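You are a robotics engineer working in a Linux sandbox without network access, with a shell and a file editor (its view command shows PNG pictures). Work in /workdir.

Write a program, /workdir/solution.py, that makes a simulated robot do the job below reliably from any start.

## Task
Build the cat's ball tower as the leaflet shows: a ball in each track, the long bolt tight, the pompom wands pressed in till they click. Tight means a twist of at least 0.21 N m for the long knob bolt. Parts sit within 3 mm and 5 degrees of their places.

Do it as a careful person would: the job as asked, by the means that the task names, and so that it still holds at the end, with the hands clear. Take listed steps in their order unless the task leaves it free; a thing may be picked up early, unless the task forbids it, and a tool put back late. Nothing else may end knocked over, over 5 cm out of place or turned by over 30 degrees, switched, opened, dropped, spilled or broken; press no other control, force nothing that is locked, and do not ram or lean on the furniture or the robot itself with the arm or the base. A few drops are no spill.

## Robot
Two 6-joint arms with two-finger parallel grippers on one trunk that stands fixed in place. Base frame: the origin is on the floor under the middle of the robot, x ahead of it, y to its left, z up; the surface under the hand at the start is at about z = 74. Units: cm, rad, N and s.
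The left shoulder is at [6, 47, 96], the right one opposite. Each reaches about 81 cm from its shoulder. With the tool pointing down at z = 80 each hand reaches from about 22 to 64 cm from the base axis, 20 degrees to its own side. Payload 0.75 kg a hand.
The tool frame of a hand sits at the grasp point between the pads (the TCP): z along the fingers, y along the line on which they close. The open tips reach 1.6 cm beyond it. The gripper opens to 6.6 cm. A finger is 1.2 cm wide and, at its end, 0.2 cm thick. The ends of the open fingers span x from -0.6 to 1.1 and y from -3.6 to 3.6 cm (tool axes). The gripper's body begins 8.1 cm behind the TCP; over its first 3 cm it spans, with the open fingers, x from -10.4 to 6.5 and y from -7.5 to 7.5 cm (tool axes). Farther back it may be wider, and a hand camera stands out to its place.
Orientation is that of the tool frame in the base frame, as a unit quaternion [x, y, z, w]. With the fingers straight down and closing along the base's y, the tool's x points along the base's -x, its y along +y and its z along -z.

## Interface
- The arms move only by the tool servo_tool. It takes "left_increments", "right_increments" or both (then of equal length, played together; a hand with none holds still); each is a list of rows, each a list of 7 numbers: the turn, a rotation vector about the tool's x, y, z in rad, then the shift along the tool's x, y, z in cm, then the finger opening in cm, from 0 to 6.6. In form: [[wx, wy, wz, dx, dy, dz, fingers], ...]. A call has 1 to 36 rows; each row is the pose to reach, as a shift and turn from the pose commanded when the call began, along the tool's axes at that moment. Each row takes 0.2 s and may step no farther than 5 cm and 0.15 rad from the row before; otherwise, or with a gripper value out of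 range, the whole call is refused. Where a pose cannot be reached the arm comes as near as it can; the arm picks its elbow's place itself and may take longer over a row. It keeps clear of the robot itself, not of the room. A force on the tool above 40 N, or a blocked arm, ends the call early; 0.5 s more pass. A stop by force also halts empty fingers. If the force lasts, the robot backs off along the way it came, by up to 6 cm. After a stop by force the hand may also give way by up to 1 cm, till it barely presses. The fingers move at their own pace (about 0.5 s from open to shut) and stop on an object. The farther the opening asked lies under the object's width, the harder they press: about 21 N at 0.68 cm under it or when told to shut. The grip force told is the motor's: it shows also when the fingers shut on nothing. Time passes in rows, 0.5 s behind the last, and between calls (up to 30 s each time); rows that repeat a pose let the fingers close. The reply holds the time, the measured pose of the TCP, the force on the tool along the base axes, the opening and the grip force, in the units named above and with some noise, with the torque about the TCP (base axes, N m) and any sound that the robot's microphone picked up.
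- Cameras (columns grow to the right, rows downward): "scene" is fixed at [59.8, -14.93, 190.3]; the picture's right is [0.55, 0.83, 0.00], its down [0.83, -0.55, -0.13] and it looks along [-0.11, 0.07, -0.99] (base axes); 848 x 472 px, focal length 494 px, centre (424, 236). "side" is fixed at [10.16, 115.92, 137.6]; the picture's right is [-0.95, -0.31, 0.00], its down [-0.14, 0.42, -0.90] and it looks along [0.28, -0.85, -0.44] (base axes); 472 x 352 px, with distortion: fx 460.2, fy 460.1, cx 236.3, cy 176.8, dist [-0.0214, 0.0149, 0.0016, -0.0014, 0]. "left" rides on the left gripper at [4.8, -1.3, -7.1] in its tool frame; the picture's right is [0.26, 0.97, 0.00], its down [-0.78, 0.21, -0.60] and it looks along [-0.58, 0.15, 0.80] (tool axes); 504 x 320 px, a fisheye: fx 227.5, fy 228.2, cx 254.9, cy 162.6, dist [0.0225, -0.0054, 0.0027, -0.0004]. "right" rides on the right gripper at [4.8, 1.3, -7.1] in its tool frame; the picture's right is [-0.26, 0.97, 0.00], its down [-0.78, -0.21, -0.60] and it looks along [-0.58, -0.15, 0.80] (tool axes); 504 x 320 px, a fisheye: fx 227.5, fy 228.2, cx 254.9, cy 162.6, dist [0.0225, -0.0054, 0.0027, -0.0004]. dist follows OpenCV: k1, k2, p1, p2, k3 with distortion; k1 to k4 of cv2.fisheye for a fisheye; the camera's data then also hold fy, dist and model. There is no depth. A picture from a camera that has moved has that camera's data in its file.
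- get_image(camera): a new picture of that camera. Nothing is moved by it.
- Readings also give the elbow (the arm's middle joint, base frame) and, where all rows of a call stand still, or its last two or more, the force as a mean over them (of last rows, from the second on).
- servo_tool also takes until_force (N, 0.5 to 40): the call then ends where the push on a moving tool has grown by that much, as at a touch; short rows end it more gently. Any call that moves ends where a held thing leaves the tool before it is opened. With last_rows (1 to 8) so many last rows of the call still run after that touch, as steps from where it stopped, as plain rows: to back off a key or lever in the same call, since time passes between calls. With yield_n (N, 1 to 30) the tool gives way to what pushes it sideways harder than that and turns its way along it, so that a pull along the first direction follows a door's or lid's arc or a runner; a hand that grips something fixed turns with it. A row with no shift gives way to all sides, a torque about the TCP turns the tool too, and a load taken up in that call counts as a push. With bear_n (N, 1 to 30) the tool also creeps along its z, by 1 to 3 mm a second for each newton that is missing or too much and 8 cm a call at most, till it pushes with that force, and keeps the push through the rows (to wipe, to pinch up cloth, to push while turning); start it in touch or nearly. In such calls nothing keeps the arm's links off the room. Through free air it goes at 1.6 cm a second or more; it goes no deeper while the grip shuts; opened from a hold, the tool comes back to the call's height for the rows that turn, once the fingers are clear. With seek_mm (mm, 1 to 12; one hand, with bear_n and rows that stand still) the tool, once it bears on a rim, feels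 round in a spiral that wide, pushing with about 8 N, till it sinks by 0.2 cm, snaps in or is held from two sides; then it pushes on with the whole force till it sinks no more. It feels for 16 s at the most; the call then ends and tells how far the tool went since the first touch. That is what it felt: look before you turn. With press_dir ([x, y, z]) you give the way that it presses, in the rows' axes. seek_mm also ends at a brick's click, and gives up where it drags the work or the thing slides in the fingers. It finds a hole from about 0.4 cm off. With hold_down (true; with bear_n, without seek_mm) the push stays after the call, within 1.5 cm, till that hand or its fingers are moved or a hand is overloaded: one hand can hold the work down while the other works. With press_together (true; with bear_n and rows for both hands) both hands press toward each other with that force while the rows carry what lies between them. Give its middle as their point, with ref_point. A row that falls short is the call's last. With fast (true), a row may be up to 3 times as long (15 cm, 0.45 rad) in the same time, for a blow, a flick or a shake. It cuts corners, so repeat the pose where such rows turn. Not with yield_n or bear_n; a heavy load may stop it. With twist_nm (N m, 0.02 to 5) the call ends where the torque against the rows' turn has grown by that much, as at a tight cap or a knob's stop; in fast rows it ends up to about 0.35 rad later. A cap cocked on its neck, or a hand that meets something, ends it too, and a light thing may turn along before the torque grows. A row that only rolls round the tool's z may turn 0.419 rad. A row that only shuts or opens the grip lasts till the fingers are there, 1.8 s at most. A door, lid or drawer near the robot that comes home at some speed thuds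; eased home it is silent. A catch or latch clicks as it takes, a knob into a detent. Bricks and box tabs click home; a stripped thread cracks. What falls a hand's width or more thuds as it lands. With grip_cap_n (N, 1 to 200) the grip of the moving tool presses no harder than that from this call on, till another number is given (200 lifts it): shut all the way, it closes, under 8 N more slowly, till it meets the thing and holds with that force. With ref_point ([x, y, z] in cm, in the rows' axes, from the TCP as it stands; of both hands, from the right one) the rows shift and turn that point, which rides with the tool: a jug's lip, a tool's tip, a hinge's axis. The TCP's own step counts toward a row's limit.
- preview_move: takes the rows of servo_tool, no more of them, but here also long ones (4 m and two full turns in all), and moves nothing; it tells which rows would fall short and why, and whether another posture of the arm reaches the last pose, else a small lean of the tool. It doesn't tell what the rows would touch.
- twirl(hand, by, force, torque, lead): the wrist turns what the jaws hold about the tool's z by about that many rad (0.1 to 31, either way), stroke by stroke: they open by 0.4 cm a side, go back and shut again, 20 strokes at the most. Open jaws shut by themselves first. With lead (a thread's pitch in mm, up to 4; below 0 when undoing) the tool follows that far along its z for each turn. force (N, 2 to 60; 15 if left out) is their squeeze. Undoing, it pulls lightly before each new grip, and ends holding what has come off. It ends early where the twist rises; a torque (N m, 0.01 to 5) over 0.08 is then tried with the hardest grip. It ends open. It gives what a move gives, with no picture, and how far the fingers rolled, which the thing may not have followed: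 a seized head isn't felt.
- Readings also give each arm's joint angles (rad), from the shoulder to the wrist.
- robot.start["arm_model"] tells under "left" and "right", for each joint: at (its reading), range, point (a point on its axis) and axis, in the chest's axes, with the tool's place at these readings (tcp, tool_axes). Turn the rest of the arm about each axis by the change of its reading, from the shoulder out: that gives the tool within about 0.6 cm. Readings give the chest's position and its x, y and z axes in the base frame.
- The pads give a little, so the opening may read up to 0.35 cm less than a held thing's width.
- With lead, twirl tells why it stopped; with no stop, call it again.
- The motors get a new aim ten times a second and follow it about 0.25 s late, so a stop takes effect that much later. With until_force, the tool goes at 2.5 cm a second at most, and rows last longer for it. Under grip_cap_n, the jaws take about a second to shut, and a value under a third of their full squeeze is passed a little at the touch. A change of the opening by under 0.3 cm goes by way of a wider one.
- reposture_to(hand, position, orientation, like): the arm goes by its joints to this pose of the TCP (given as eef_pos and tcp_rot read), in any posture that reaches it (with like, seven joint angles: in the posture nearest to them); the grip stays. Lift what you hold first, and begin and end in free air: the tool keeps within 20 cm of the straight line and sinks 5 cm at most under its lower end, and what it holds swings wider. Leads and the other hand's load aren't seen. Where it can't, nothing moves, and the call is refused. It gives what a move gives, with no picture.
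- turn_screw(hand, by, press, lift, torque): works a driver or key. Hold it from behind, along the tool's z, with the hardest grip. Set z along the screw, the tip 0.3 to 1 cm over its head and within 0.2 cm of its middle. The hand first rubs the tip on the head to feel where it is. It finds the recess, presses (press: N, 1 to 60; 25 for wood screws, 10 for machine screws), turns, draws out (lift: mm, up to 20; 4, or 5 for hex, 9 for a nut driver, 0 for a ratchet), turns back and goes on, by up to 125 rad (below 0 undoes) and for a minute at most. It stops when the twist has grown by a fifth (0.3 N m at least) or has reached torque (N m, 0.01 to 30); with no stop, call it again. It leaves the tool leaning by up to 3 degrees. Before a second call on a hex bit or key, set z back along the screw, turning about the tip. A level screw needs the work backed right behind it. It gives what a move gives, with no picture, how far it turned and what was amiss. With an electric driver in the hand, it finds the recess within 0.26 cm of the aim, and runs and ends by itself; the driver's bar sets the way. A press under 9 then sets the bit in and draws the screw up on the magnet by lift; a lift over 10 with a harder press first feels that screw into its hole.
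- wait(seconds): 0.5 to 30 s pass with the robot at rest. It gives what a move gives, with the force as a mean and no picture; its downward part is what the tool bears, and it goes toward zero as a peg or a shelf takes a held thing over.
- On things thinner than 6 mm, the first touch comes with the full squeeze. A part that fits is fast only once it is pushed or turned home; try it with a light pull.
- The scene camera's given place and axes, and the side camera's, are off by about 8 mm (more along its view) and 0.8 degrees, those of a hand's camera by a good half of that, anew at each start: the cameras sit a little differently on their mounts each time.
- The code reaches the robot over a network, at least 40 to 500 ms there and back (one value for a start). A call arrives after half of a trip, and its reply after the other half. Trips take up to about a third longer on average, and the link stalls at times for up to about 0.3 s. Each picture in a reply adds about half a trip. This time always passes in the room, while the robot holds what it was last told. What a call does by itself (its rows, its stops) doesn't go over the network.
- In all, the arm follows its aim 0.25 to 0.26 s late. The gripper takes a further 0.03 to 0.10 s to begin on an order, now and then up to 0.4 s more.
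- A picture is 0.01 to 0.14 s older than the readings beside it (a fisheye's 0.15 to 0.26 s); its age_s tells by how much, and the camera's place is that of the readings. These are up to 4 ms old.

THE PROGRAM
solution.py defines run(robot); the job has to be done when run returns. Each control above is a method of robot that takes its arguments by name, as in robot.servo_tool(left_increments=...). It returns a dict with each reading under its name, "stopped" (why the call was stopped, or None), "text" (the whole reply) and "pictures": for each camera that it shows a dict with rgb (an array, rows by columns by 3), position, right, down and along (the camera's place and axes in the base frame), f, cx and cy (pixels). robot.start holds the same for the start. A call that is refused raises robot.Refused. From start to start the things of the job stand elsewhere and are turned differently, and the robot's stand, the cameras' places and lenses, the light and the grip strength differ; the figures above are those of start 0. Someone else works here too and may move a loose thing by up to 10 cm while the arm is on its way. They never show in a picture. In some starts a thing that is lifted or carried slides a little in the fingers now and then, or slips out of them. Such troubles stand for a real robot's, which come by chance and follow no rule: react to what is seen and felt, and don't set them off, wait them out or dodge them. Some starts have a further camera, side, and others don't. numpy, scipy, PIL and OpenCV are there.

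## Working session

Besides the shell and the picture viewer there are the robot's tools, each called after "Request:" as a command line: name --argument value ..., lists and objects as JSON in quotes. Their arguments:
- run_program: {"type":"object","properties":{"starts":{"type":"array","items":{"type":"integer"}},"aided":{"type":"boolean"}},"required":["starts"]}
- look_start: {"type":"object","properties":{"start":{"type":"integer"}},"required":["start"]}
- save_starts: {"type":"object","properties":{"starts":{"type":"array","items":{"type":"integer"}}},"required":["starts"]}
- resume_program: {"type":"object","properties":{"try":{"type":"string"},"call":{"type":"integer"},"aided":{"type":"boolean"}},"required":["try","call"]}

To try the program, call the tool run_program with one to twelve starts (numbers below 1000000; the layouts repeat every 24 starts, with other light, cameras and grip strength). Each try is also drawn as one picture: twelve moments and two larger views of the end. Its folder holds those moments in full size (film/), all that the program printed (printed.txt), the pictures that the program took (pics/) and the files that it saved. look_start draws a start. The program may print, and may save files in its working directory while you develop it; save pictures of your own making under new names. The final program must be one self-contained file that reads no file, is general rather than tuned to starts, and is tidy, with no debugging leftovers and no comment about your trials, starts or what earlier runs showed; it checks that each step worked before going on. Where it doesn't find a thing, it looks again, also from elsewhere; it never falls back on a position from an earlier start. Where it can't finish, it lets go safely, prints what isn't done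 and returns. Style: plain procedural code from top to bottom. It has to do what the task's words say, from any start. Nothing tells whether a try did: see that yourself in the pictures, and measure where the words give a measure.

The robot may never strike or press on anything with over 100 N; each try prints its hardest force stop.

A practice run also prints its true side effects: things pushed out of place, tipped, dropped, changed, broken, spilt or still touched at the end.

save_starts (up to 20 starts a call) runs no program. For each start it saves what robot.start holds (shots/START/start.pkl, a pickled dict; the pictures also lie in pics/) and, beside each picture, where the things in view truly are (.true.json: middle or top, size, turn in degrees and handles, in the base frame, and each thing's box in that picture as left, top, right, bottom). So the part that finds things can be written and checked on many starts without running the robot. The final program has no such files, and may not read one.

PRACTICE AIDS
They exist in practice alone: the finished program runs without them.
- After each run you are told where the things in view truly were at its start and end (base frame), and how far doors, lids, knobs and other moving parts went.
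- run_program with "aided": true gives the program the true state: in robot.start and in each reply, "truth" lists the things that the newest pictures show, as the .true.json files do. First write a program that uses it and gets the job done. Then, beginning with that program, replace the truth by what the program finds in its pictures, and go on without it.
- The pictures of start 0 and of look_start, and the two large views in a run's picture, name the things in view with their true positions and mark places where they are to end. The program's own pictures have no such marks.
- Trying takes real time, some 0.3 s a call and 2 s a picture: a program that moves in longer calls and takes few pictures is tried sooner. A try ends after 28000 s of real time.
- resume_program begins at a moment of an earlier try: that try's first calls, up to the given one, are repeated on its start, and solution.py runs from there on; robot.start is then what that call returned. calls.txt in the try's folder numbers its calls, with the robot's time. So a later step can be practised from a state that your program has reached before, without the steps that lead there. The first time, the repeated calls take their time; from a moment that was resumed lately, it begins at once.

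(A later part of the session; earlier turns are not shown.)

```bash
cd /workdir && ls -la src tools runs && wc -l src/*.py && cat src/a_head.py src/b_arm.py
```

```text
runs:
total 88
drwxr-xr-x 22 agent agent 4096 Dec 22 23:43 .
drwxr-xr-x  9 agent agent 4096 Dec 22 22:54 ..
drwxr-xr-x  4 agent agent 4096 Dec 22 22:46 003_start0
drwxr-xr-x  4 agent agent 4096 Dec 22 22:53 004_start0
drwxr-xr-x  4 agent agent 4096 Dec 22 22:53 004_start10
drwxr-xr-x  4 agent agent 4096 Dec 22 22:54 004_start6
drwxr-xr-x  4 agent agent 4096 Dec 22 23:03 005_start0
drwxr-xr-x  4 agent agent 4096 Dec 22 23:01 005_start1
drwxr-xr-x  4 agent agent 4096 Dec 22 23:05 005_start10
drwxr-xr-x  4 agent agent 4096 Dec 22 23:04 005_start18
drwxr-xr-x  4 agent agent 4096 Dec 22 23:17 006_start0
drwxr-xr-x  4 agent agent 4096 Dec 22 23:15 006_start10
drwxr-xr-x  4 agent agent 4096 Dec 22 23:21 007_start10
drwxr-xr-x  4 agent agent 4096 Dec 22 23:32 008_start4
drwxr-xr-x  4 agent agent 4096 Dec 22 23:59 009_start0
drwxr-xr-x  4 agent agent 4096 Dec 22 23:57 009_start1
drwxr-xr-x  4 agent agent 4096 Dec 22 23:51 009_start10
drwxr-xr-x  4 agent agent 4096 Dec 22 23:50 009_start12
drwxr-xr-x  4 agent agent 4096 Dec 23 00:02 009_start18
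drwxr-xr-x  4 agent agent 4096 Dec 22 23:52 009_start3
drwxr-xr-x  4 agent agent 4096 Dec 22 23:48 009_start4
drwxr-xr-x  4 agent agent 4096 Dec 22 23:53 009_start6

src:
total 148
drwxr-xr-x 2 agent agent  4096 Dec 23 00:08 .
drwxr-xr-x 9 agent agent  4096 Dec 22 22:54 ..
-rw-r--r-- 1 agent agent  3101 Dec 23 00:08 a_head.py
-rw-r--r-- 1 agent agent 11448 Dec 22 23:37 b_arm.py
-rw-r--r-- 1 agent agent 19114 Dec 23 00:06 c_vision.py
-rw-r--r-- 1 agent agent  6428 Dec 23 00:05 d_find.py
-rw-r--r-- 1 agent agent 12696 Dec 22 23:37 e_plan.py
-rw-r--r-- 1 agent agent  9806 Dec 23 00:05 f_map.py
-rw-r--r-- 1 agent agent  9713 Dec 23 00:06 g_hand.py
-rw-r--r-- 1 agent agent 11016 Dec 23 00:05 h_fit.py
-rw-r--r-- 1 agent agent  2087 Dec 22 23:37 k_main.py
-rw-r--r-- 1 agent agent  3259 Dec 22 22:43 x0.py
-rw-r--r-- 1 agent agent  4909 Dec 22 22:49 x1.py
-rw-r--r-- 1 agent agent  5414 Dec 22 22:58 x2.py
-rw-r--r-- 1 agent agent  4324 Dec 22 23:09 x3.py
-rw-r--r-- 1 agent agent  1018 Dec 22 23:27 x4.py
-rw-r--r-- 1 agent agent   414 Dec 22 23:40 x5.py
-rw-r--r-- 1 agent agent  3226 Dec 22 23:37 y_dev.py

tools:
total 68
drwxr-xr-x 2 agent agent 4096 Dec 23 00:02 .
drwxr-xr-x 9 agent agent 4096 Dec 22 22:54 ..
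-rw-r--r-- 1 agent agent   92 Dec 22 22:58 build.sh
-rw-r--r-- 1 agent agent 2212 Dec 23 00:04 dev.py
-rw-r--r-- 1 agent agent 7466 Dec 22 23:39 fake.py
-rw-r--r-- 1 agent agent 3773 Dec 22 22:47 g1.py
-rw-r--r-- 1 agent agent 2595 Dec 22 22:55 g2.py
-rw-r--r-- 1 agent agent 2663 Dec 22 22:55 g3.py
-rw-r--r-- 1 agent agent 1344 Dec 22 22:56 g4.py
-rw-r--r-- 1 agent agent 1934 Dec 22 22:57 g5.py
-rw-r--r-- 1 agent agent  866 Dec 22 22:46 kin.py
-rw-r--r-- 1 agent agent  848 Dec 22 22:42 mont.py
-rw-r--r-- 1 agent agent 1272 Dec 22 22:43 ortho.py
-rw-r--r-- 1 agent agent 1004 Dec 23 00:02 show.py
-rw-r--r-- 1 agent agent 1074 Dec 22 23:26 t_find.py
-rw-r--r-- 1 agent agent  875 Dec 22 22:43 truth.py
   122 src/a_head.py
   248 src/b_arm.py
   396 src/c_vision.py
   123 src/d_find.py
   244 src/e_plan.py
   214 src/f_map.py
   199 src/g_hand.py
   249 src/h_fit.py
    48 src/k_main.py
    60 src/x0.py
    83 src/x1.py
    90 src/x2.py
    75 src/x3.py
    19 src/x4.py
     9 src/x5.py
    75 src/y_dev.py
  2254 total
"""Builds the cat's ball tower.

Lengths are in cm, angles in rad unless named in degrees, and poses are 4 x 4 matrices in the base frame.
"""
import cv2
import numpy as np
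from scipy import ndimage
from scipy.spatial.distance import cdist
from scipy.spatial.transform import Rotation

HANDS = ("left", "right")
UP = np.array([0.0, 0.0, 1.0])
DEG = np.pi / 180
TABLE = 74.0
BOARD = 74.9
GROUND = (TABLE + BOARD) / 2

# Every thing is a stack of cylinders (radius, bottom, top) about its own z.
SHAPES = {
    "base": [(11.8, -2.8, 0.0)],
    "wide": [(10.0, -2.0, 0.0)],
    "narrow": [(8.6, -2.0, 0.0)],
    "roof": [(7.0, -2.2, 0.0), (1.5, 0.0, 1.4)],
    "post": [(0.51, -2.35, -1.45), (0.81, -1.45, 1.45), (0.51, 1.45, 2.35)],
    "ball": [(1.1, -1.8, 1.8), (1.8, -1.1, 1.1)],
    "bolt": [(0.3, -18.7, -0.8), (1.5, -0.8, 0.8)],
    "wand": [(0.5, -2.0, -1.2), (0.75, -1.2, 1.2), (0.35, 1.2, 4.7), (1.2, 4.7, 7.2)],
    "tube": [(0.9, -8.0, 0.0)],
    "leaflet": [(26.0, -2.0, 0.0)],
}
DISCS = ("base", "wide", "narrow", "roof")
COUNTS = {"base": 1, "wide": 1, "narrow": 1, "roof": 1, "ball": 3, "wand": 3, "bolt": 1, "post": 9}
WIDTHS = {"wide": 0.4, "narrow": 0.4, "roof": 3.0, "ball": 3.6, "wand": 1.5, "bolt": 0.6, "post": 1.6}
HUB = {"base": 7.2, "wide": 5.4, "narrow": 4.0}
GROOVE, RIM, BEVEL = 1.5, 0.4, 0.08
POST_RING = 2.4
WAND_RING = 5.0
BALL = 1.8
POMPOM, POMPOM_HEIGHT = 1.25, 5.95


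# ---------------------------------------------------------------- geometry

def unit(v):
    v = np.asarray(v, float)
    return v / np.maximum(np.linalg.norm(v, axis=-1, keepdims=True), 1e-12)


def length(v):
    return np.linalg.norm(v, axis=-1)


def wrap(angle, period=2 * np.pi):
    return (angle + period / 2) % period - period / 2


def bearing(v):
    return np.arctan2(v[1], v[0])


def level(angle):
    angle = np.asarray(angle, float)
    return np.stack([np.cos(angle), np.sin(angle), 0 * angle], -1)


def rot_x(a):
    c, s = np.cos(a), np.sin(a)
    return np.array([[1, 0, 0], [0, c, -s], [0, s, c]])


def rot_y(a):
    c, s = np.cos(a), np.sin(a)
    return np.array([[c, 0, s], [0, 1, 0], [-s, 0, c]])


def rot_z(a):
    c, s = np.cos(a), np.sin(a)
    return np.array([[c, -s, 0], [s, c, 0], [0, 0, 1]])


def rot(vector):
    return cv2.Rodrigues(np.array(vector, float))[0]


def rotvec(R):
    return Rotation.from_matrix(R[:3, :3]).as_rotvec()


def swing(a, b):
    """The shortest turn that takes direction a to direction b."""
    axis = np.cross(a, b)
    return rot(unit(axis) * np.arctan2(length(axis), np.dot(a, b)))


def pose(position=(0, 0, 0), R=None):
    T = np.eye(4)
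    T[:3, 3] = position
    if R is not None:
        T[:3, :3] = R
    return T


def inverse(T):
    return pose(-T[:3, :3].T @ T[:3, 3], T[:3, :3].T)


def apply(T, points):
    return np.asarray(points, float) @ T[:3, :3].T + T[:3, 3]


def shifted(T, shift):
    return pose(T[:3, 3] + shift, T[:3, :3])


def nudged(T, step):
    return pose(T[:3, 3] + step[:3], rot(step[3:]) @ T[:3, :3])


def step_to(A, B):
    return np.r_[B[:3, 3] - A[:3, 3], rotvec(B[:3, :3] @ A[:3, :3].T)]


# ---------------------------------------------------------------- arms

UPPER_ARM, FOREARM, HAND_LENGTH, SHOULDER_ZERO = 30.594, 30.0, 19.98, 1.375
LOWEST = np.array([-2.2, -1.1, 0.36, -2.5, 0.22, -2.97])
HIGHEST = np.array([2.2, 1.17, 2.7, 2.5, 2.12, 2.97])
SOFTNESS = np.array([4.0, 4.0, 5.0, 10.0, 8.0, 10.0]) / 1000
PINCH = np.array([0.25, 0.0, 1.1])
# Cross-sections of a finger: z, least x, greatest x, inner y, outer y.
FINGER = np.array([(1.6, -0.25, 0.75, 0.0, 0.2), (-0.5, -1.0, 1.2, 0.2, 1.1), (-2.8, -1.83, 1.66, 0.43, 2.1),
                   (-3.7, -2.15, 1.9, 0.5, 2.4), (-4.6, -2.5, 2.7, 0.55, 2.6), (-5.6, -2.8, 3.05, 0.6, 2.7),
                   (-6.4, -2.8, 3.0, 0.6, 2.8), (-8.0, -2.8, 2.7, 0.6, 3.2)])
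# Spheres (x, y, z, radius) round the rest of the hand.
PALM = np.array([(0, y, -9.8, 2.5) for y in (-5.3, -2.7, 0, 2.7, 5.3)]
                + [(5.4, y, -8.1, 1.4) for y in (-1.3, 1.3)] + [(-8.8, y, -11.9, 3.0) for y in (-0.7, 0.7)]
                + [(-0.5, 0, -12, 3.7), (0, 0, -16, 3.5), (0, 0, -20, 4.0)])
ARMS = {hand: {} for hand in HANDS}


class Trouble(Exception):
    """A step did not work out."""


def other(hand):
    return "left" if hand == "right" else "right"


def tool_pose(hand, q):
    waist = rot_z(q[0])
    forearm = waist @ rot_y(q[1] + q[2] - np.pi / 2)
    R = forearm @ rot_x(q[3]) @ rot_y(q[4]) @ rot_x(q[5]) @ rot_y(np.pi / 2)
    upper = waist @ rot_y(q[1] - SHOULDER_ZERO)
    return pose(ARMS[hand]["shoulder"] + UPPER_ARM * upper[:, 0] + FOREARM * forearm[:, 0] + HAND_LENGTH * R[:, 2], R)


def joints(hand, T):
    """Joint angles for one pose or many; beyond its reach the arm is stretched."""
    wrist = T[..., :3, 3] - HAND_LENGTH * T[..., :3, 2] - ARMS[hand]["shoulder"]
    waist = np.arctan2(wrist[..., 1], wrist[..., 0])
    rise = np.arcsin(wrist[..., 2] / length(wrist))
    d = np.clip(length(wrist), 5, 60.45)
    above = np.arccos((UPPER_ARM ** 2 + d * d - FOREARM ** 2) / (2 * UPPER_ARM * d))
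    dip = np.arccos((FOREARM ** 2 + d * d - UPPER_ARM ** 2) / (2 * FOREARM * d)) - rise
    out = level(waist)
    x = out * np.cos(dip)[..., None] - UP * np.sin(dip)[..., None]
    z = out * np.sin(dip)[..., None] + UP * np.cos(dip)[..., None]
    W = np.stack([x, level(waist + np.pi / 2), z], -2) @ T[..., :3, :3]
    shoulder = SHOULDER_ZERO - rise - above
    return np.stack([waist, shoulder, np.pi / 2 - shoulder + dip, np.arctan2(W[..., 1, 2], -W[..., 2, 2]),
                     np.arccos(np.clip(W[..., 0, 2], -1, 1)), np.arctan2(W[..., 0, 1], -W[..., 0, 0])], -1)


def slack(hand, T):
    """The least angle by which the joints stay inside their working range; below zero out of reach."""
    q = joints(hand, T)
    return np.minimum(q - LOWEST, HIGHEST - q).min(-1)


def jacobian_at(hand, q):
    T = tool_pose(hand, q)
    return np.array([step_to(T, tool_pose(hand, q + d)) for d in np.eye(6) * 1e-4]).T / 1e-4


def friction(hand, q):
    """By how much each joint's command has to lead it: the middle and the half width of the band in which it sticks."""
    out = max(length((apply(tool_pose(hand, q), [0, 0, -14]) - ARMS[hand]["shoulder"])[:2]) - 31, -8)
    return (np.array([0, -0.65 * out, 1, 0, -2, 0]) / 1000, np.array([3.5, 15 + 0.32 * out, 6, 3, 4, 3]) / 1000)


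def take_readings(reply):
    for hand, arm in ARMS.items():
        arm["tool"] = pose(reply[hand + "_eef_pos"], Rotation.from_quat(reply[hand + "_tcp_rot"]).as_matrix())
        arm["gap"] = reply[hand + "_finger_gap"]
        arm["force"] = np.array(reply[hand + "_contact_force"])
    return reply


def set_up_arms(robot):
    take_readings(robot.start)
    for hand, arm in ARMS.items():
        shoulder = np.add(robot.start["arm_model"][hand]["point"][1], robot.start["chest position"])
        arm.update(shoulder=shoulder, command=arm["tool"], opening=6.6, drift=np.zeros(6), trust=0.5, load=None)
        arm["eye"] = camera(robot.start["pictures"][hand])
        arm["eye"]["T"] = arm["mount"] = find_mount(arm["eye"], hand, arm["gap"])
        cover_fingers(arm["eye"], np.eye(4), 6.6)


def forget_command(hand):
    """After a call that ends by itself the command lies near the tool; the next free move tells the rest."""
    ARMS[hand].update(command=ARMS[hand]["tool"], trust=0.0)


def row(hand, T):
    step = inverse(ARMS[hand]["command"]) @ T
    return [float(value) for value in (*rotvec(step), *step[:3, 3], ARMS[hand]["opening"])]


def send(robot, hand, commands, **options):
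    """Plays commanded poses, one a row. Gives the last reply, with the texts of all its calls."""
    arm = ARMS[hand]
    rows = [arm["command"]]
    for T in commands:
        start, step = rows[-1], step_to(rows[-1], T)
        count = int(max(length(step[:3]) / 4.9, length(step[3:]) / 0.147)) + 1
        rows += [nudged(start, step * (k + 1) / count) for k in range(count)]
    text = ""
    for first in range(1, len(rows), 36):
        part = rows[first:first + 36]
        reply = take_readings(robot.servo_tool(**{hand + "_increments": [row(hand, T) for T in part]}, **options))
        text += reply["text"]
        arm["command"] = part[-1]
        if reply["stopped"]:
            forget_command(hand)
            break
    if arm["load"] and arm["gap"] < 0.4 * WIDTHS[arm["load"]["kind"]] - 0.06:
        arm["load"]["state"], arm["load"] = "loose", None
        raise Trouble("a part slipped out of the fingers")
    if reply["stopped"] and not options:
        raise Trouble("the arm was stopped on its way")
    return dict(reply, text=text)


def follow(robot, hand, path, push=None, rest=1, free=True, **options):
    """Takes the joints along a path, one entry a row, leading each by its friction and by a wanted push (N)."""
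    arm = ARMS[hand]
    start = joints(hand, arm["tool"])
    middle, band = friction(hand, start)
    state = np.clip((joints(hand, arm["command"]) - start - arm["drift"] - middle) / band, -1, 1)
    path = np.array([start] + list(path))
    commands = []
    for k in range(1, len(path)):
        state = np.clip(state + (path[min(k + 1, len(path) - 1)] - path[k - 1]) / 0.001, -1, 1)
        middle, band = friction(hand, path[k])
        q = path[k] + middle + band * state + arm["drift"]
        if push is not None:
            q = q + SOFTNESS * (jacobian_at(hand, path[k])[:3].T @ push[k - 1]) / 100
        commands.append(tool_pose(hand, np.clip(q, LOWEST - 0.05, HIGHEST + 0.045)))
    reply = send(robot, hand, commands + commands[-1:] * rest, **options)
    if free and not reply["stopped"]:
        miss = np.clip(path[-1] - joints(hand, arm["tool"]), -0.04, 0.04)
        arm["drift"] = np.clip(arm["drift"] + (1 - arm["trust"]) * miss * (np.abs(state) > 0.9), -0.06, 0.06)
        arm["trust"] = 0.5
    return reply


def paced(hand, path, speed):
    """Picks rows from a finely divided joint path so that the tool starts and stops gently."""
    poses = [tool_pose(hand, q) for q in path]
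    steps = np.array([step_to(a, b) for a, b in zip(poses, poses[1:])])
    cost = np.max([length(steps[:, :3]), length(steps[:, 3:]) * 32, np.abs(np.diff(path, axis=0)).max(1) * 26], 0)
    along = np.r_[0, np.cumsum(cost + 1e-6)]
    count = 1
    while True:
        k = np.arange(count)
        strides = np.minimum(speed * np.minimum(0.3 + 0.5 * k, 0.15 + 0.35 * k[::-1]), speed)
        if strides.sum() >= along[-1]:
            break
        count += 1
    marks = np.cumsum(strides) * along[-1] / strides.sum()
    return np.array([np.interp(marks, along, joint) for joint in np.transpose(path)]).T


def line(A, B, count):
    step = step_to(A, B)
    return np.array([nudged(A, step * share) for share in np.linspace(0, 1, count)])


def glide(robot, hand, goal, speed=2.5, **options):
    """A straight move; speed in cm a row."""
    return follow(robot, hand, paced(hand, joints(hand, line(ARMS[hand]["tool"], goal, 16)), speed), **options)


def trim(robot, hand, goal, point=PINCH, within=0.05):
    """Brings a point that rides with the tool to where the goal puts it, leaving the sticky shoulder as it is."""
    arm = ARMS[hand]
    for _ in range(4):
        miss = step_to(arm["tool"] @ pose(point), goal @ pose(point))
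        note("trim", miss * [1, 1, 1, 57, 57, 57])  # dev
        if length(miss * [1, 1, 0.4, 0, 0, 2]) < within:
            break
        jacobian = jacobian_at(hand, joints(hand, arm["tool"]))
        jacobian[:3] += np.cross(jacobian[3:].T, arm["tool"][:3, :3] @ point).T
        weight = np.array([30, 30, 15, 40, 40, 120])
        system = np.vstack([jacobian * weight[:, None], np.diag([200, 1e5, 40, 15, 15, 15])])
        step = np.linalg.lstsq(system, np.r_[miss * weight, np.zeros(6)], rcond=None)[0]
        send(robot, hand, [tool_pose(hand, joints(hand, arm["command"]) + np.clip(step, -0.03, 0.03))])


def creep(robot, hand, shift, **options):
    """Goes on the way that the arm came, keeping what has been trimmed."""
    arm = ARMS[hand]
    path = joints(hand, line(arm["tool"], shifted(arm["tool"], shift), 2 + int(length(shift) / 0.35)))
    lead = joints(hand, arm["command"]) - path[0]
    return send(robot, hand, [tool_pose(hand, q + lead) for q in [*path[1:], path[-1]]], **options)


def settle(robot, hand, goal, point=PINCH, within=0.1, speed=1.5):
    """A straight move that ends exactly."""
    for _ in range(2):
        glide(robot, hand, goal, speed)
        if length(apply(goal, point) - apply(ARMS[hand]["tool"], point)) < 0.5:
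            break
    trim(robot, hand, goal, point, within)


def fingers(robot, hand, opening, **options):
    ARMS[hand]["opening"] = float(np.clip(opening, 0, 6.6))
    return send(robot, hand, [ARMS[hand]["command"]] * 2, **options)


def aim(heading, lean=0.0):
    """The tool pointing down with its camera facing the heading, the fingers swung that way by lean."""
    return rot_z(heading) @ rot_y(-lean) @ np.diag([-1.0, 1.0, -1.0])


def hand_spheres(gap):
    """Spheres (x, y, z, radius) in the tool's frame that stand for a hand; its fingers are bare points."""
    heights = np.array([1.6, 1.1, 0.5, -0.2, -1.0, -1.9, -2.8, -3.7, -4.6, -5.6, -6.8])
    x0, x1, y0, y1 = (np.interp(-heights, -FINGER[:, 0], column) for column in FINGER.T[1:])
    points = [np.stack([x, side * (gap / 2 + y), heights, 0 * x], 1)
              for side in (-1, 1) for x in (x0, (x0 + x1) / 2, x1) for y in (y0, y1)]
    return np.vstack(points + [PALM])


def placed(T, spheres):
    """Spheres that ride on one pose or many, in the base frame."""
    centres = spheres[:, :3] @ np.swapaxes(T[..., :3, :3], -1, -2) + T[..., None, :3, 3]
    return np.concatenate([centres, np.broadcast_to(spheres[:, 3:], centres.shape[:-1] + (1,))], -1)


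def link_spheres(hand, T):
    q = joints(hand, T)
    shoulder, wrist = ARMS[hand]["shoulder"], T[..., None, :3, 3] - HAND_LENGTH * T[..., None, :3, 2]
    rise = SHOULDER_ZERO - q[..., 1:2]
    elbow = (shoulder + UPPER_ARM * (level(q[..., 0]) * np.cos(rise) + UP * np.sin(rise)))[..., None, :]
    shares = np.linspace(0, 1, 7)[:-1, None]
    centres = np.concatenate([shoulder + (elbow - shoulder) * shares, elbow + (wrist - elbow) * shares], -2)
    return np.concatenate([centres, np.full(centres.shape[:-1] + (1,), 4.3)], -1)


def pinching(point, R):
    """The tool's pose with this orientation and the middle of its finger ends on this point."""
    return pose(np.asarray(point, float) - R @ PINCH, R)


def drawn_back(T, distance):
    return T @ pose(-distance * UP)
```

```bash
cd /workdir && cat src/c_vision.py
```

```text
# ---------------------------------------------------------------- cameras

def project(cam, points):
    x, y, z = np.moveaxis((np.asarray(points, float) - cam["T"][:3, 3]) @ cam["T"][:3, :3], -1, 0)
    if cam["model"] == "fisheye":
        r = np.maximum(np.hypot(x, y), 1e-9)
        t = np.arctan2(r, z)
        k, s = cam["dist"], np.minimum(t * t, 3.0)
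        scale = t * (1 + s * (k[0] + s * (k[1] + s * (k[2] + s * k[3])))) / r
        a, b = x * scale, y * scale
    else:
        a, b = x / np.maximum(z, 1e-3), y / np.maximum(z, 1e-3)
        if cam["model"] == "radial":
            k1, k2, p1, p2, k3 = cam["dist"]
            s = a * a + b * b
            g = 1 + s * (k1 + s * (k2 + s * k3))
            a, b = a * g + 2 * p1 * a * b + p2 * (s + 2 * a * a), b * g + p1 * (s + 2 * b * b) + 2 * p2 * a * b
    K = cam["K"]
    return np.stack([K[0, 0] * a + K[0, 2], K[1, 1] * b + K[1, 2]], -1)


def ray(cam, pixel):
    undistort = cv2.fisheye.undistortPoints if cam["model"] == "fisheye" else cv2.undistortPoints
    a, b = undistort(np.array([[pixel]], float), cam["K"], cam["dist"])[0, 0]
    return cam["T"][:3, :3] @ unit([a, b, 1.0])


def at_height(cam, pixel, z):
    eye, way = cam["T"][:3, 3], ray(cam, pixel)
    return eye + way * (z - eye[2]) / min(way[2], -1e-3)


def camera(picture):
    axes = np.array([picture["right"], picture["down"], picture["along"]], float).T
    K = np.array([[picture["f"], 0, picture["cx"]], [0, picture.get("fy", picture["f"]), picture["cy"]], [0, 0, 1]], float)
    rgb = np.asarray(picture["rgb"]).astype(np.float32)
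    return {"T": pose(picture["position"], Rotation.from_matrix(axes).as_matrix()), "K": K,
            "dist": np.array(picture.get("dist", np.zeros(5)), float), "model": picture.get("model"),
            "rgb": cv2.GaussianBlur(rgb, (0, 0), 0.6), "free": np.ones(rgb.shape[:2], np.float32), "cues": {}}


def sample(image, pixels):
    pixels = np.asarray(pixels, np.float32)
    flat = pixels.reshape(-1, pixels.shape[-2], 2)
    values = cv2.remap(image, flat[..., 0], flat[..., 1], cv2.INTER_LINEAR)
    return values.reshape(pixels.shape[:-1] + image.shape[2:])


def cue(cam, name):
    """A picture that is higher on one kind of surface than beside it, by about 1 or more."""
    if name not in cam["cues"]:
        r, g, b = np.moveaxis(cam["rgb"], -1, 0)
        total = r + g + b + 25
        if name == "teal":
            value = np.clip((g - r) / total, -0.1, 0.2) / 0.12
        elif name == "orange":
            value = np.maximum(1.5 * r - g - 0.5 * b - 1.5 * np.maximum(r + b - 2.5 * g, 0), 0) / total ** 0.5 / 1.6
        elif name == "yellow":
            value = (2 * g - b - r) / total / 0.1
        elif name == "red":
            value = (r - g) / total / 0.15
        elif name == "pink":
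            value = np.minimum(r - g, 1.5 * (b - g) + 0.3 * (r - g)) / total / 0.1
        elif name == "white":
            value = np.minimum(np.minimum(r, g), b) / (total + 40) / 0.07
        elif name == "steel":
            value = (cam["rgb"].min(2) + 10) / (cam["rgb"].max(2) + 30) / 0.2
        elif name == "dark":
            value = -np.log(cam["rgb"].max(2) + 40) / 0.45
        elif name == "bright":
            value = np.log(total) / 0.15
        else:
            value = 0 * total
        cam["cues"][name] = value.astype(np.float32)
    return cam["cues"][name]


# ---------------------------------------------------------------- outlines
# An outline is a list of edges (points, tangents, outward directions, cue, farthest search in cm).

COLOURS = {"base": "teal", "wide": "orange", "narrow": "yellow", "roof": "teal"}


def circle(centre, radius, count, cue_name, reach):
    out = level(np.arange(count) * 2 * np.pi / count)
    return np.asarray(centre) + radius * out, np.cross(UP, out), out, cue_name, reach


def sphere_edge(centre, radius, eye, cue_name):
    distance = length(eye - centre)
    toward = (eye - centre) / distance
    out = level(np.arange(32) * np.pi / 16) @ swing(UP, toward).T
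    sine = min(radius / distance, 0.99)
    return centre + radius * (sine * toward + np.sqrt(1 - sine ** 2) * out), np.cross(toward, out), out, cue_name, radius


def pierces(eye, points, cylinder, before=np.inf):
    """Which sight lines through the points meet the cylinder, up to so many times the point's distance."""
    radius, bottom, top = cylinder
    way = points - eye
    a = np.maximum((way[:, :2] ** 2).sum(1), 1e-12)
    b = way[:, :2] @ eye[:2]
    square = b * b - a * (eye[:2] @ eye[:2] - radius ** 2)
    root = np.sqrt(np.maximum(square, 0))
    rise = np.where(np.abs(way[:, 2]) < 1e-9, 1e-9, way[:, 2])
    ends = np.sort([(bottom - eye[2]) / rise, (top - eye[2]) / rise], 0)
    enter = np.maximum(np.maximum((-b - root) / a, ends[0]), 0)
    return (square > 0) & (enter < np.minimum(np.minimum((-b + root) / a, ends[1]), before))


def only(edge, keep):
    return edge[0][keep], edge[1][keep], edge[2][keep], edge[3], edge[4]


def cylinder_edges(cylinder, others, eye, cue_name):
    """One of a part's cylinders: its share of the part's contour, and its edges inside that contour."""
    radius, bottom, top = cylinder
    count = 96 if radius > 3 else 28
    out = level(np.arange(count) * 2 * np.pi / count)
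    side_seen = out @ eye > radius
    pieces = []
    for z, sign in ((top, 1), (bottom, -1)):
        end_seen = sign * (eye[2] - z) > 0
        rim = out[side_seen | end_seen]
        pieces.append((radius * rim + z * UP, np.cross(UP, rim), rim + sign * UP, (side_seen & end_seen)[side_seen | end_seen]))
    if length(eye[:2]) > radius:
        count = int(min(24, max(2, (top - bottom) / (0.6 if radius > 3 else 0.15))))
        heights = bottom + (top - bottom) * (np.arange(count)[:, None] + 0.5) / count
        for sign in (-1, 1):
            limb = np.tile(level(bearing(eye) + sign * np.arccos(radius / length(eye[:2]))), (count, 1))
            pieces.append((radius * limb + heights * UP, np.tile(UP, (count, 1)), limb, np.zeros(count, bool)))
    points, tangents, outward, inner = (np.concatenate(part) for part in zip(*pieces))
    seen = np.ones(len(points), bool)
    for other in others:
        if other is not cylinder:
            seen &= ~pierces(eye, points, other, 0.999)
            inner |= pierces(eye, points, other)
    return [only((points, tangents, outward, cue_name, min(radius, 1.5)), seen & ~inner),
            only((points, tangents, outward, "any", 0.12), seen & inner)]


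def hole_places(kind):
    return level(np.arange(3) * 2 * np.pi / 3) * (-WAND_RING if kind == "roof" else POST_RING)


def outline(kind, eye, holes=()):
    """The edges that a part shows to an eye, both in the part's own frame."""
    shape = SHAPES[kind]
    if kind == "ball":
        return [sphere_edge(np.zeros(3), BALL, eye, "red")]
    if kind == "post":
        return [edge for cylinder in shape for edge in cylinder_edges(cylinder, shape, eye, "white")]
    if kind == "wand":
        pompom = sphere_edge(POMPOM_HEIGHT * UP, POMPOM, eye, "pink")
        return [edge for cylinder in shape[:2] for edge in cylinder_edges(cylinder, shape, eye, "white")] + [pompom]
    if kind == "bolt":
        return [cylinder_edges(cylinder, shape, eye, name)[0] for cylinder, name in zip(shape, ("steel", "dark"))]
    radius, bottom, _ = shape[0]
    edges = cylinder_edges((radius, bottom + BEVEL, -BEVEL), shape[1:], eye, COLOURS[kind])[:1]
    if kind == "roof":
        radius, _, top = shape[1]
        edges += [circle(top * UP, radius, 28, "bright", 0.5), circle((top - 0.05) * UP, 0.38, 10, "dark", 0.4)]
    else:
        points, tangents, outward, *rest = circle(0 * UP, radius - RIM, 48, "bright", 0.2)
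        edges += [circle(0 * UP, HUB[kind], 64, "bright", 0.8), circle(-0.05 * UP, 0.38, 10, "dark", 0.4),
                  (points, tangents, -outward, *rest)]
    return edges + [circle(hole_places(kind)[i] - 0.05 * UP, 0.52, 12, "dark", 0.5) for i in holes]


def in_picture(cam, T, edge):
    """An edge's pixels, its outward normals there and the pixels per cm."""
    pixels = project(cam, apply(T, edge[0]))
    along = unit(project(cam, apply(T, edge[0] + 0.01 * edge[1])) - pixels)
    sight = edge[0] - apply(inverse(T), cam["T"][:3, 3])
    across = unit(np.cross(edge[1], sight))
    across *= np.sign((across * edge[2]).sum(1))[:, None]
    normals = np.stack([along[:, 1], -along[:, 0]], 1)
    scale = ((project(cam, apply(T, edge[0] + 0.01 * across)) - pixels) * normals).sum(1) / 0.01
    return pixels, normals * np.sign(scale)[:, None], np.abs(scale)


def edges_for(cam, T, model):
    return [edge for edge in model(apply(inverse(T), cam["T"][:3, 3])) if len(edge[0])]


def match(cam, T, model, shifts, width):
    """How well the outline sits on the picture, from -1 to 1, for each of these shifts of the part."""
    total, seen, count = 0.0, 0.0, 0
    for edge in edges_for(cam, T, model):
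        if edge[3] == "any":
            continue
        if len(shifts) > 200:
            edge = only(edge, slice(None, None, 2))
        _, normals, scale = in_picture(cam, T, edge)
        offset = normals * np.clip(scale * min(width, 0.6 * edge[4]), 1.3, 7)[:, None]
        pixels = project(cam, apply(T, edge[0]) + shifts[:, None])
        image = cue(cam, edge[3])
        free = (sample(cam["free"], pixels + offset) > 0.99) & (sample(cam["free"], pixels - offset) > 0.99)
        total = total + (free * np.clip(sample(image, pixels - offset) - sample(image, pixels + offset), -1, 1)).sum(1)
        seen = seen + free.sum(1)
        count += len(normals)
    return total / (seen + 0.1 * count + 1e-9)


def grid(span, step, heights=(0.0,)):
    line = np.arange(-round(span / step), round(span / step) + 1) * step
    return np.stack(np.meshgrid(line, line, heights), -1).reshape(-1, 3)


def search(cam, T, model, span, step, heights=(0.0,)):
    shifts = grid(span, step, heights)
    return shifted(T, shifts[match(cam, T, model, shifts, step).argmax()])


def edge_strength(cam, pixels, normals):
    """How steeply the colour changes along these normals, and how surely, from 0 to 1, an edge runs across them."""
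    if "slopes" not in cam["cues"]:
        colour = cv2.GaussianBlur(cam["rgb"], (0, 0), 0.6) @ np.float32([[0.33, 1.2, 0.4], [0.33, -1.2, 0.4], [0.33, 0, -0.8]])
        cam["cues"]["slopes"] = [cv2.Scharr(colour, cv2.CV_32F, *order, scale=1 / 32) for order in ((1, 0), (0, 1))]
    across, down = (sample(image, pixels) for image in cam["cues"]["slopes"])
    x, y = normals[..., :1], normals[..., 1:]
    steep = length(across * x + down * y)
    return steep, np.clip((1.2 * steep - 1.5 * length(down * x - across * y)) / (steep + 1.5), 0, 1)


def agreement(cam, T, model, shifts):
    """Like match, but only for exact hits, and whatever the colours on either side of the edges are."""
    total, seen = 0.0, 10.0
    for edge in edges_for(cam, T, model):
        pixels = project(cam, apply(T, edge[0]) + shifts[:, None])
        steep, straight = edge_strength(cam, pixels, in_picture(cam, T, edge)[1])
        free = sample(cam["free"], pixels) > 0.99
        total, seen = total + (free * straight * steep / (steep + 5)).sum(1), seen + free.sum(1)
    return total / seen


def find_edges(cam, T, model, reach, lenience):
    """For each outline point in view: the point, the pixel where its edge is, the normal and the edge's clearness.

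    An edge that runs the right way but lacks the expected colours counts as much as the lenience says.
    """
    found = []
    steps = np.arange(-reach - 1.5, reach + 1.51, 0.5)
    for edge in edges_for(cam, T, model):
        if edge[3] == "any" and not lenience:
            continue
        pixels, normals, scale = in_picture(cam, T, edge)
        line = pixels[:, None] + normals[:, None] * steps[:, None]
        inner, outer = line - 1.5 * normals[:, None], line + 1.5 * normals[:, None]
        free = (sample(cam["free"], inner) > 0.99) & (sample(cam["free"], outer) > 0.99)
        steep, straight = edge_strength(cam, line, normals[:, None])
        steep = ndimage.gaussian_filter1d(steep, 0.8, axis=1)
        image = cue(cam, edge[3])
        coloured = np.clip((sample(image, inner) - sample(image, outer)) * 2 - 0.3, 0, 1)
        clearness = straight * np.maximum(coloured, lenience) if lenience else coloured
        clearness = clearness * free * (steep == ndimage.maximum_filter1d(steep, 7, axis=1))
        clearness *= np.abs(steps) <= np.clip(scale * edge[4], 1.5, reach)[:, None]
        best = (clearness * (steep + 1) ** 0.2 * (1 - 0.35 * (steps / reach) ** 2))[:, 1:-1].argmax(1) + 1
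        rows = np.arange(len(best))
        before, top, after = (steep[rows, best + k] for k in (-1, 0, 1))
        between_steps = np.clip(0.25 * (after - before) / np.maximum(2 * top - before - after, 1e-6), -0.25, 0.25)
        hit = line[rows, best] + normals * between_steps[:, None]
        expected = np.full(len(rows), 0.5 if edge[3] == "any" else 1.0)
        found.append([part[free[:, len(steps) // 2]] for part in (edge[0], hit, normals, clearness[rows, best], expected)])
    return [np.concatenate(part) for part in zip(*found)]


def fit(cam, T, model, spread, prior=None, reaches=(8, 5, 3, 2), lenience=0.7):
    """Pulls a part's pose onto its edges. Gives the pose and the share of edges met.

    The spread says how far the pose may stray from the prior: six deviations, or the inverse of their covariance.
    """
    prior = T if prior is None else prior
    stiffness = np.diag(1 / np.asarray(spread, float) ** 2) if np.ndim(spread) == 1 else spread
    quality = 0.0
    for reach in reaches:
        points, hits, normals, clearness, expected = find_edges(cam, T, model, reach, lenience)
        if len(points) < 8:
            return T, 0.0
        for softness in (2.0, 1.3, 1.0, 1.0):
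            world = apply(T, points)
            pixels = project(cam, world)
            miss = ((pixels - hits) * normals).sum(1)
            slope = ((project(cam, world + 0.01 * np.eye(3)[:, None]) - pixels) * normals).sum(2).T / 0.01
            jacobian = np.hstack([slope, np.cross(world - T[:3, 3], slope)])
            weight = clearness / (1 + (miss / ((0.4 + 0.25 * reach) * softness)) ** 2) ** 2 / (0.5 * reach) ** 2
            pull = jacobian.T @ (weight * miss) + stiffness @ step_to(prior, T)
            T = nudged(T, -np.linalg.solve(jacobian.T @ (weight[:, None] * jacobian) + stiffness, pull))
        quality = float((np.minimum(clearness * (1 + lenience), 1) * (np.abs(miss) < 1.2)).sum() / (expected.sum() + 3))
    return T, quality


def turn_to_holes(cam, T, kind):
    """Turns a disc's pose about its axis, by 60 degrees at most, onto the holes in the picture."""
    angles = np.arange(-60, 60, 2) * DEG
    patch = np.vstack([0 * UP, 0.3 * level(np.arange(6) * np.pi / 3)])
    places = (hole_places(kind)[:, None] + patch).reshape(-1, 3)
    pixels = project(cam, apply(T, np.array([places @ rot_z(a).T for a in angles])))
    dark, free = sample(cue(cam, "dark"), pixels), sample(cam["free"], pixels) > 0.99
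    if not free.any():
        return T, 0.0
    score = ((dark - np.median(dark[free])) * free).mean(1)
    return T @ pose(R=rot_z(angles[score.argmax()])), float(score.max())


def fit_disc(cam, T, kind, span):
    """A bare disc's pose from a rough guess."""
    def rings(eye):
        return outline(kind, eye)

    spread = [3, 3, 1.5, 5 * DEG, 5 * DEG, 1]
    rough = search(cam, T, rings, span, 0.5, (-1.0, 0.0, 1.0))
    T, _ = fit(cam, rough, rings, spread, reaches=(10, 6, 4, 3))
    T, darkness = turn_to_holes(cam, T, kind)
    T, quality = fit(cam, T, lambda eye: outline(kind, eye, range(3)), spread, reaches=(4, 2, 2))
    return T, quality * (darkness > 0.25)


# ---------------------------------------------------------------- the fingers in the hand's camera

def nominal_mount(hand):
    side = 1 if hand == "right" else -1
    axes = np.array([[-0.2559 * side, 0.9667, 0], [-0.7756, -0.2053 * side, -0.5969], [-0.577, -0.1528 * side, 0.8023]])
    return pose([4.83, 1.29 * side, -7.07], Rotation.from_matrix(axes.T).as_matrix())


def finger_edges(gap):
    corners = [((-2.16, 0.55, -3.76), (-0.25, 0.02, 1.6), (-1, -1, 0), 16),
               ((-0.25, 0.02, 1.6), (0.75, 0.02, 1.6), (0, -1, 1), 6),
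               ((0.75, 0.2, 1.6), (1.64, 2.05, -2.76), (1, 1, 0), 12)]
    edges = []
    for side in (-1, 1):
        for start, end, outward, count in corners:
            mirror, way = np.array([1, side, 1]), np.subtract(end, start)
            points = start + way * np.linspace(0, 1, count + 2)[1:-1, None] + [0, gap / 2, 0]
            edges.append((points * mirror, np.tile(unit(way) * mirror, (count, 1)),
                          np.tile(outward * mirror, (count, 1)), "dark", 0.5))
    return edges


def find_mount(cam, hand, gap):
    """Where the camera really sits on the hand, from where it sees the fingers."""
    cam = dict(cam, T=nominal_mount(hand))
    edges = finger_edges(gap)
    T = search(cam, np.eye(4), lambda eye: edges, 1.5, 0.15, np.arange(-1.5, 1.81, 0.15))
    return inverse(fit(cam, T, lambda eye: edges, [1, 1, 1] + [0.3 * DEG] * 3)[0]) @ cam["T"]


def cover(cam, points, margin=2):
    """Marks as hidden what lies behind the convex hull of these points."""
    hull = cv2.convexHull(np.round(np.clip(project(cam, points), -3000, 3000)).astype(np.int32))
    cv2.fillConvexPoly(cam["free"], hull, 0.0)
    if margin:
        cv2.polylines(cam["free"], [hull], True, 0.0, 2 * margin)


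def cover_spheres(cam, spheres, margin):
    eye = cam["T"][:3, 3]
    for *centre, radius in spheres:
        if unit(centre - eye) @ cam["T"][:3, 2] > 0.2:
            cover(cam, sphere_edge(np.array(centre), radius + margin, eye, "")[0], 0)


def cover_part(cam, kind, T, margin=2):
    for radius, bottom, top in SHAPES[kind]:
        heights = np.linspace(bottom, top, 2 + int((top - bottom) / 3.5))
        rings = [apply(T, circle(z * UP, radius, 48, "", 0)[0]) for z in heights]
        for lower, upper in zip(rings, rings[1:]):
            cover(cam, np.vstack([lower, upper]), margin)


def cover_arm(cam, hand, margin):
    tool, gap = ARMS[hand]["tool"], ARMS[hand]["gap"]
    cover_spheres(cam, np.vstack([placed(tool, hand_spheres(gap)), link_spheres(hand, tool)]), margin)


def cover_fingers(cam, tool, gap):
    for side in (-1, 1):
        rings = [[(x, side * (gap / 2 + y), z) for x in np.linspace(x0, x1, 4) for y in np.linspace(y0, y1, 3)]
                 for z, x0, x1, y0, y1 in FINGER]
        for near, far in zip(rings, rings[1:]):
            cover(cam, apply(tool, near + far), 1)
    rows, columns = np.indices(cam["free"].shape)
    cam["free"][np.hypot(columns - cam["K"][0, 2], rows - cam["K"][1, 2]) > 1.085 * cam["K"][0, 0]] = 0


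def look(robot, hand):
    arm = ARMS[hand]
    cam = camera(robot.get_image(camera=hand)["pictures"][hand])
    arm["tool"] = pose(arm["tool"][:3, 3], (cam["T"] @ inverse(nominal_mount(hand)))[:3, :3])
    cam["T"] = arm["tool"] @ arm["mount"]
    cover_fingers(cam, arm["tool"], arm["gap"])
    keep_look(cam, hand)  # dev
    return cam
```

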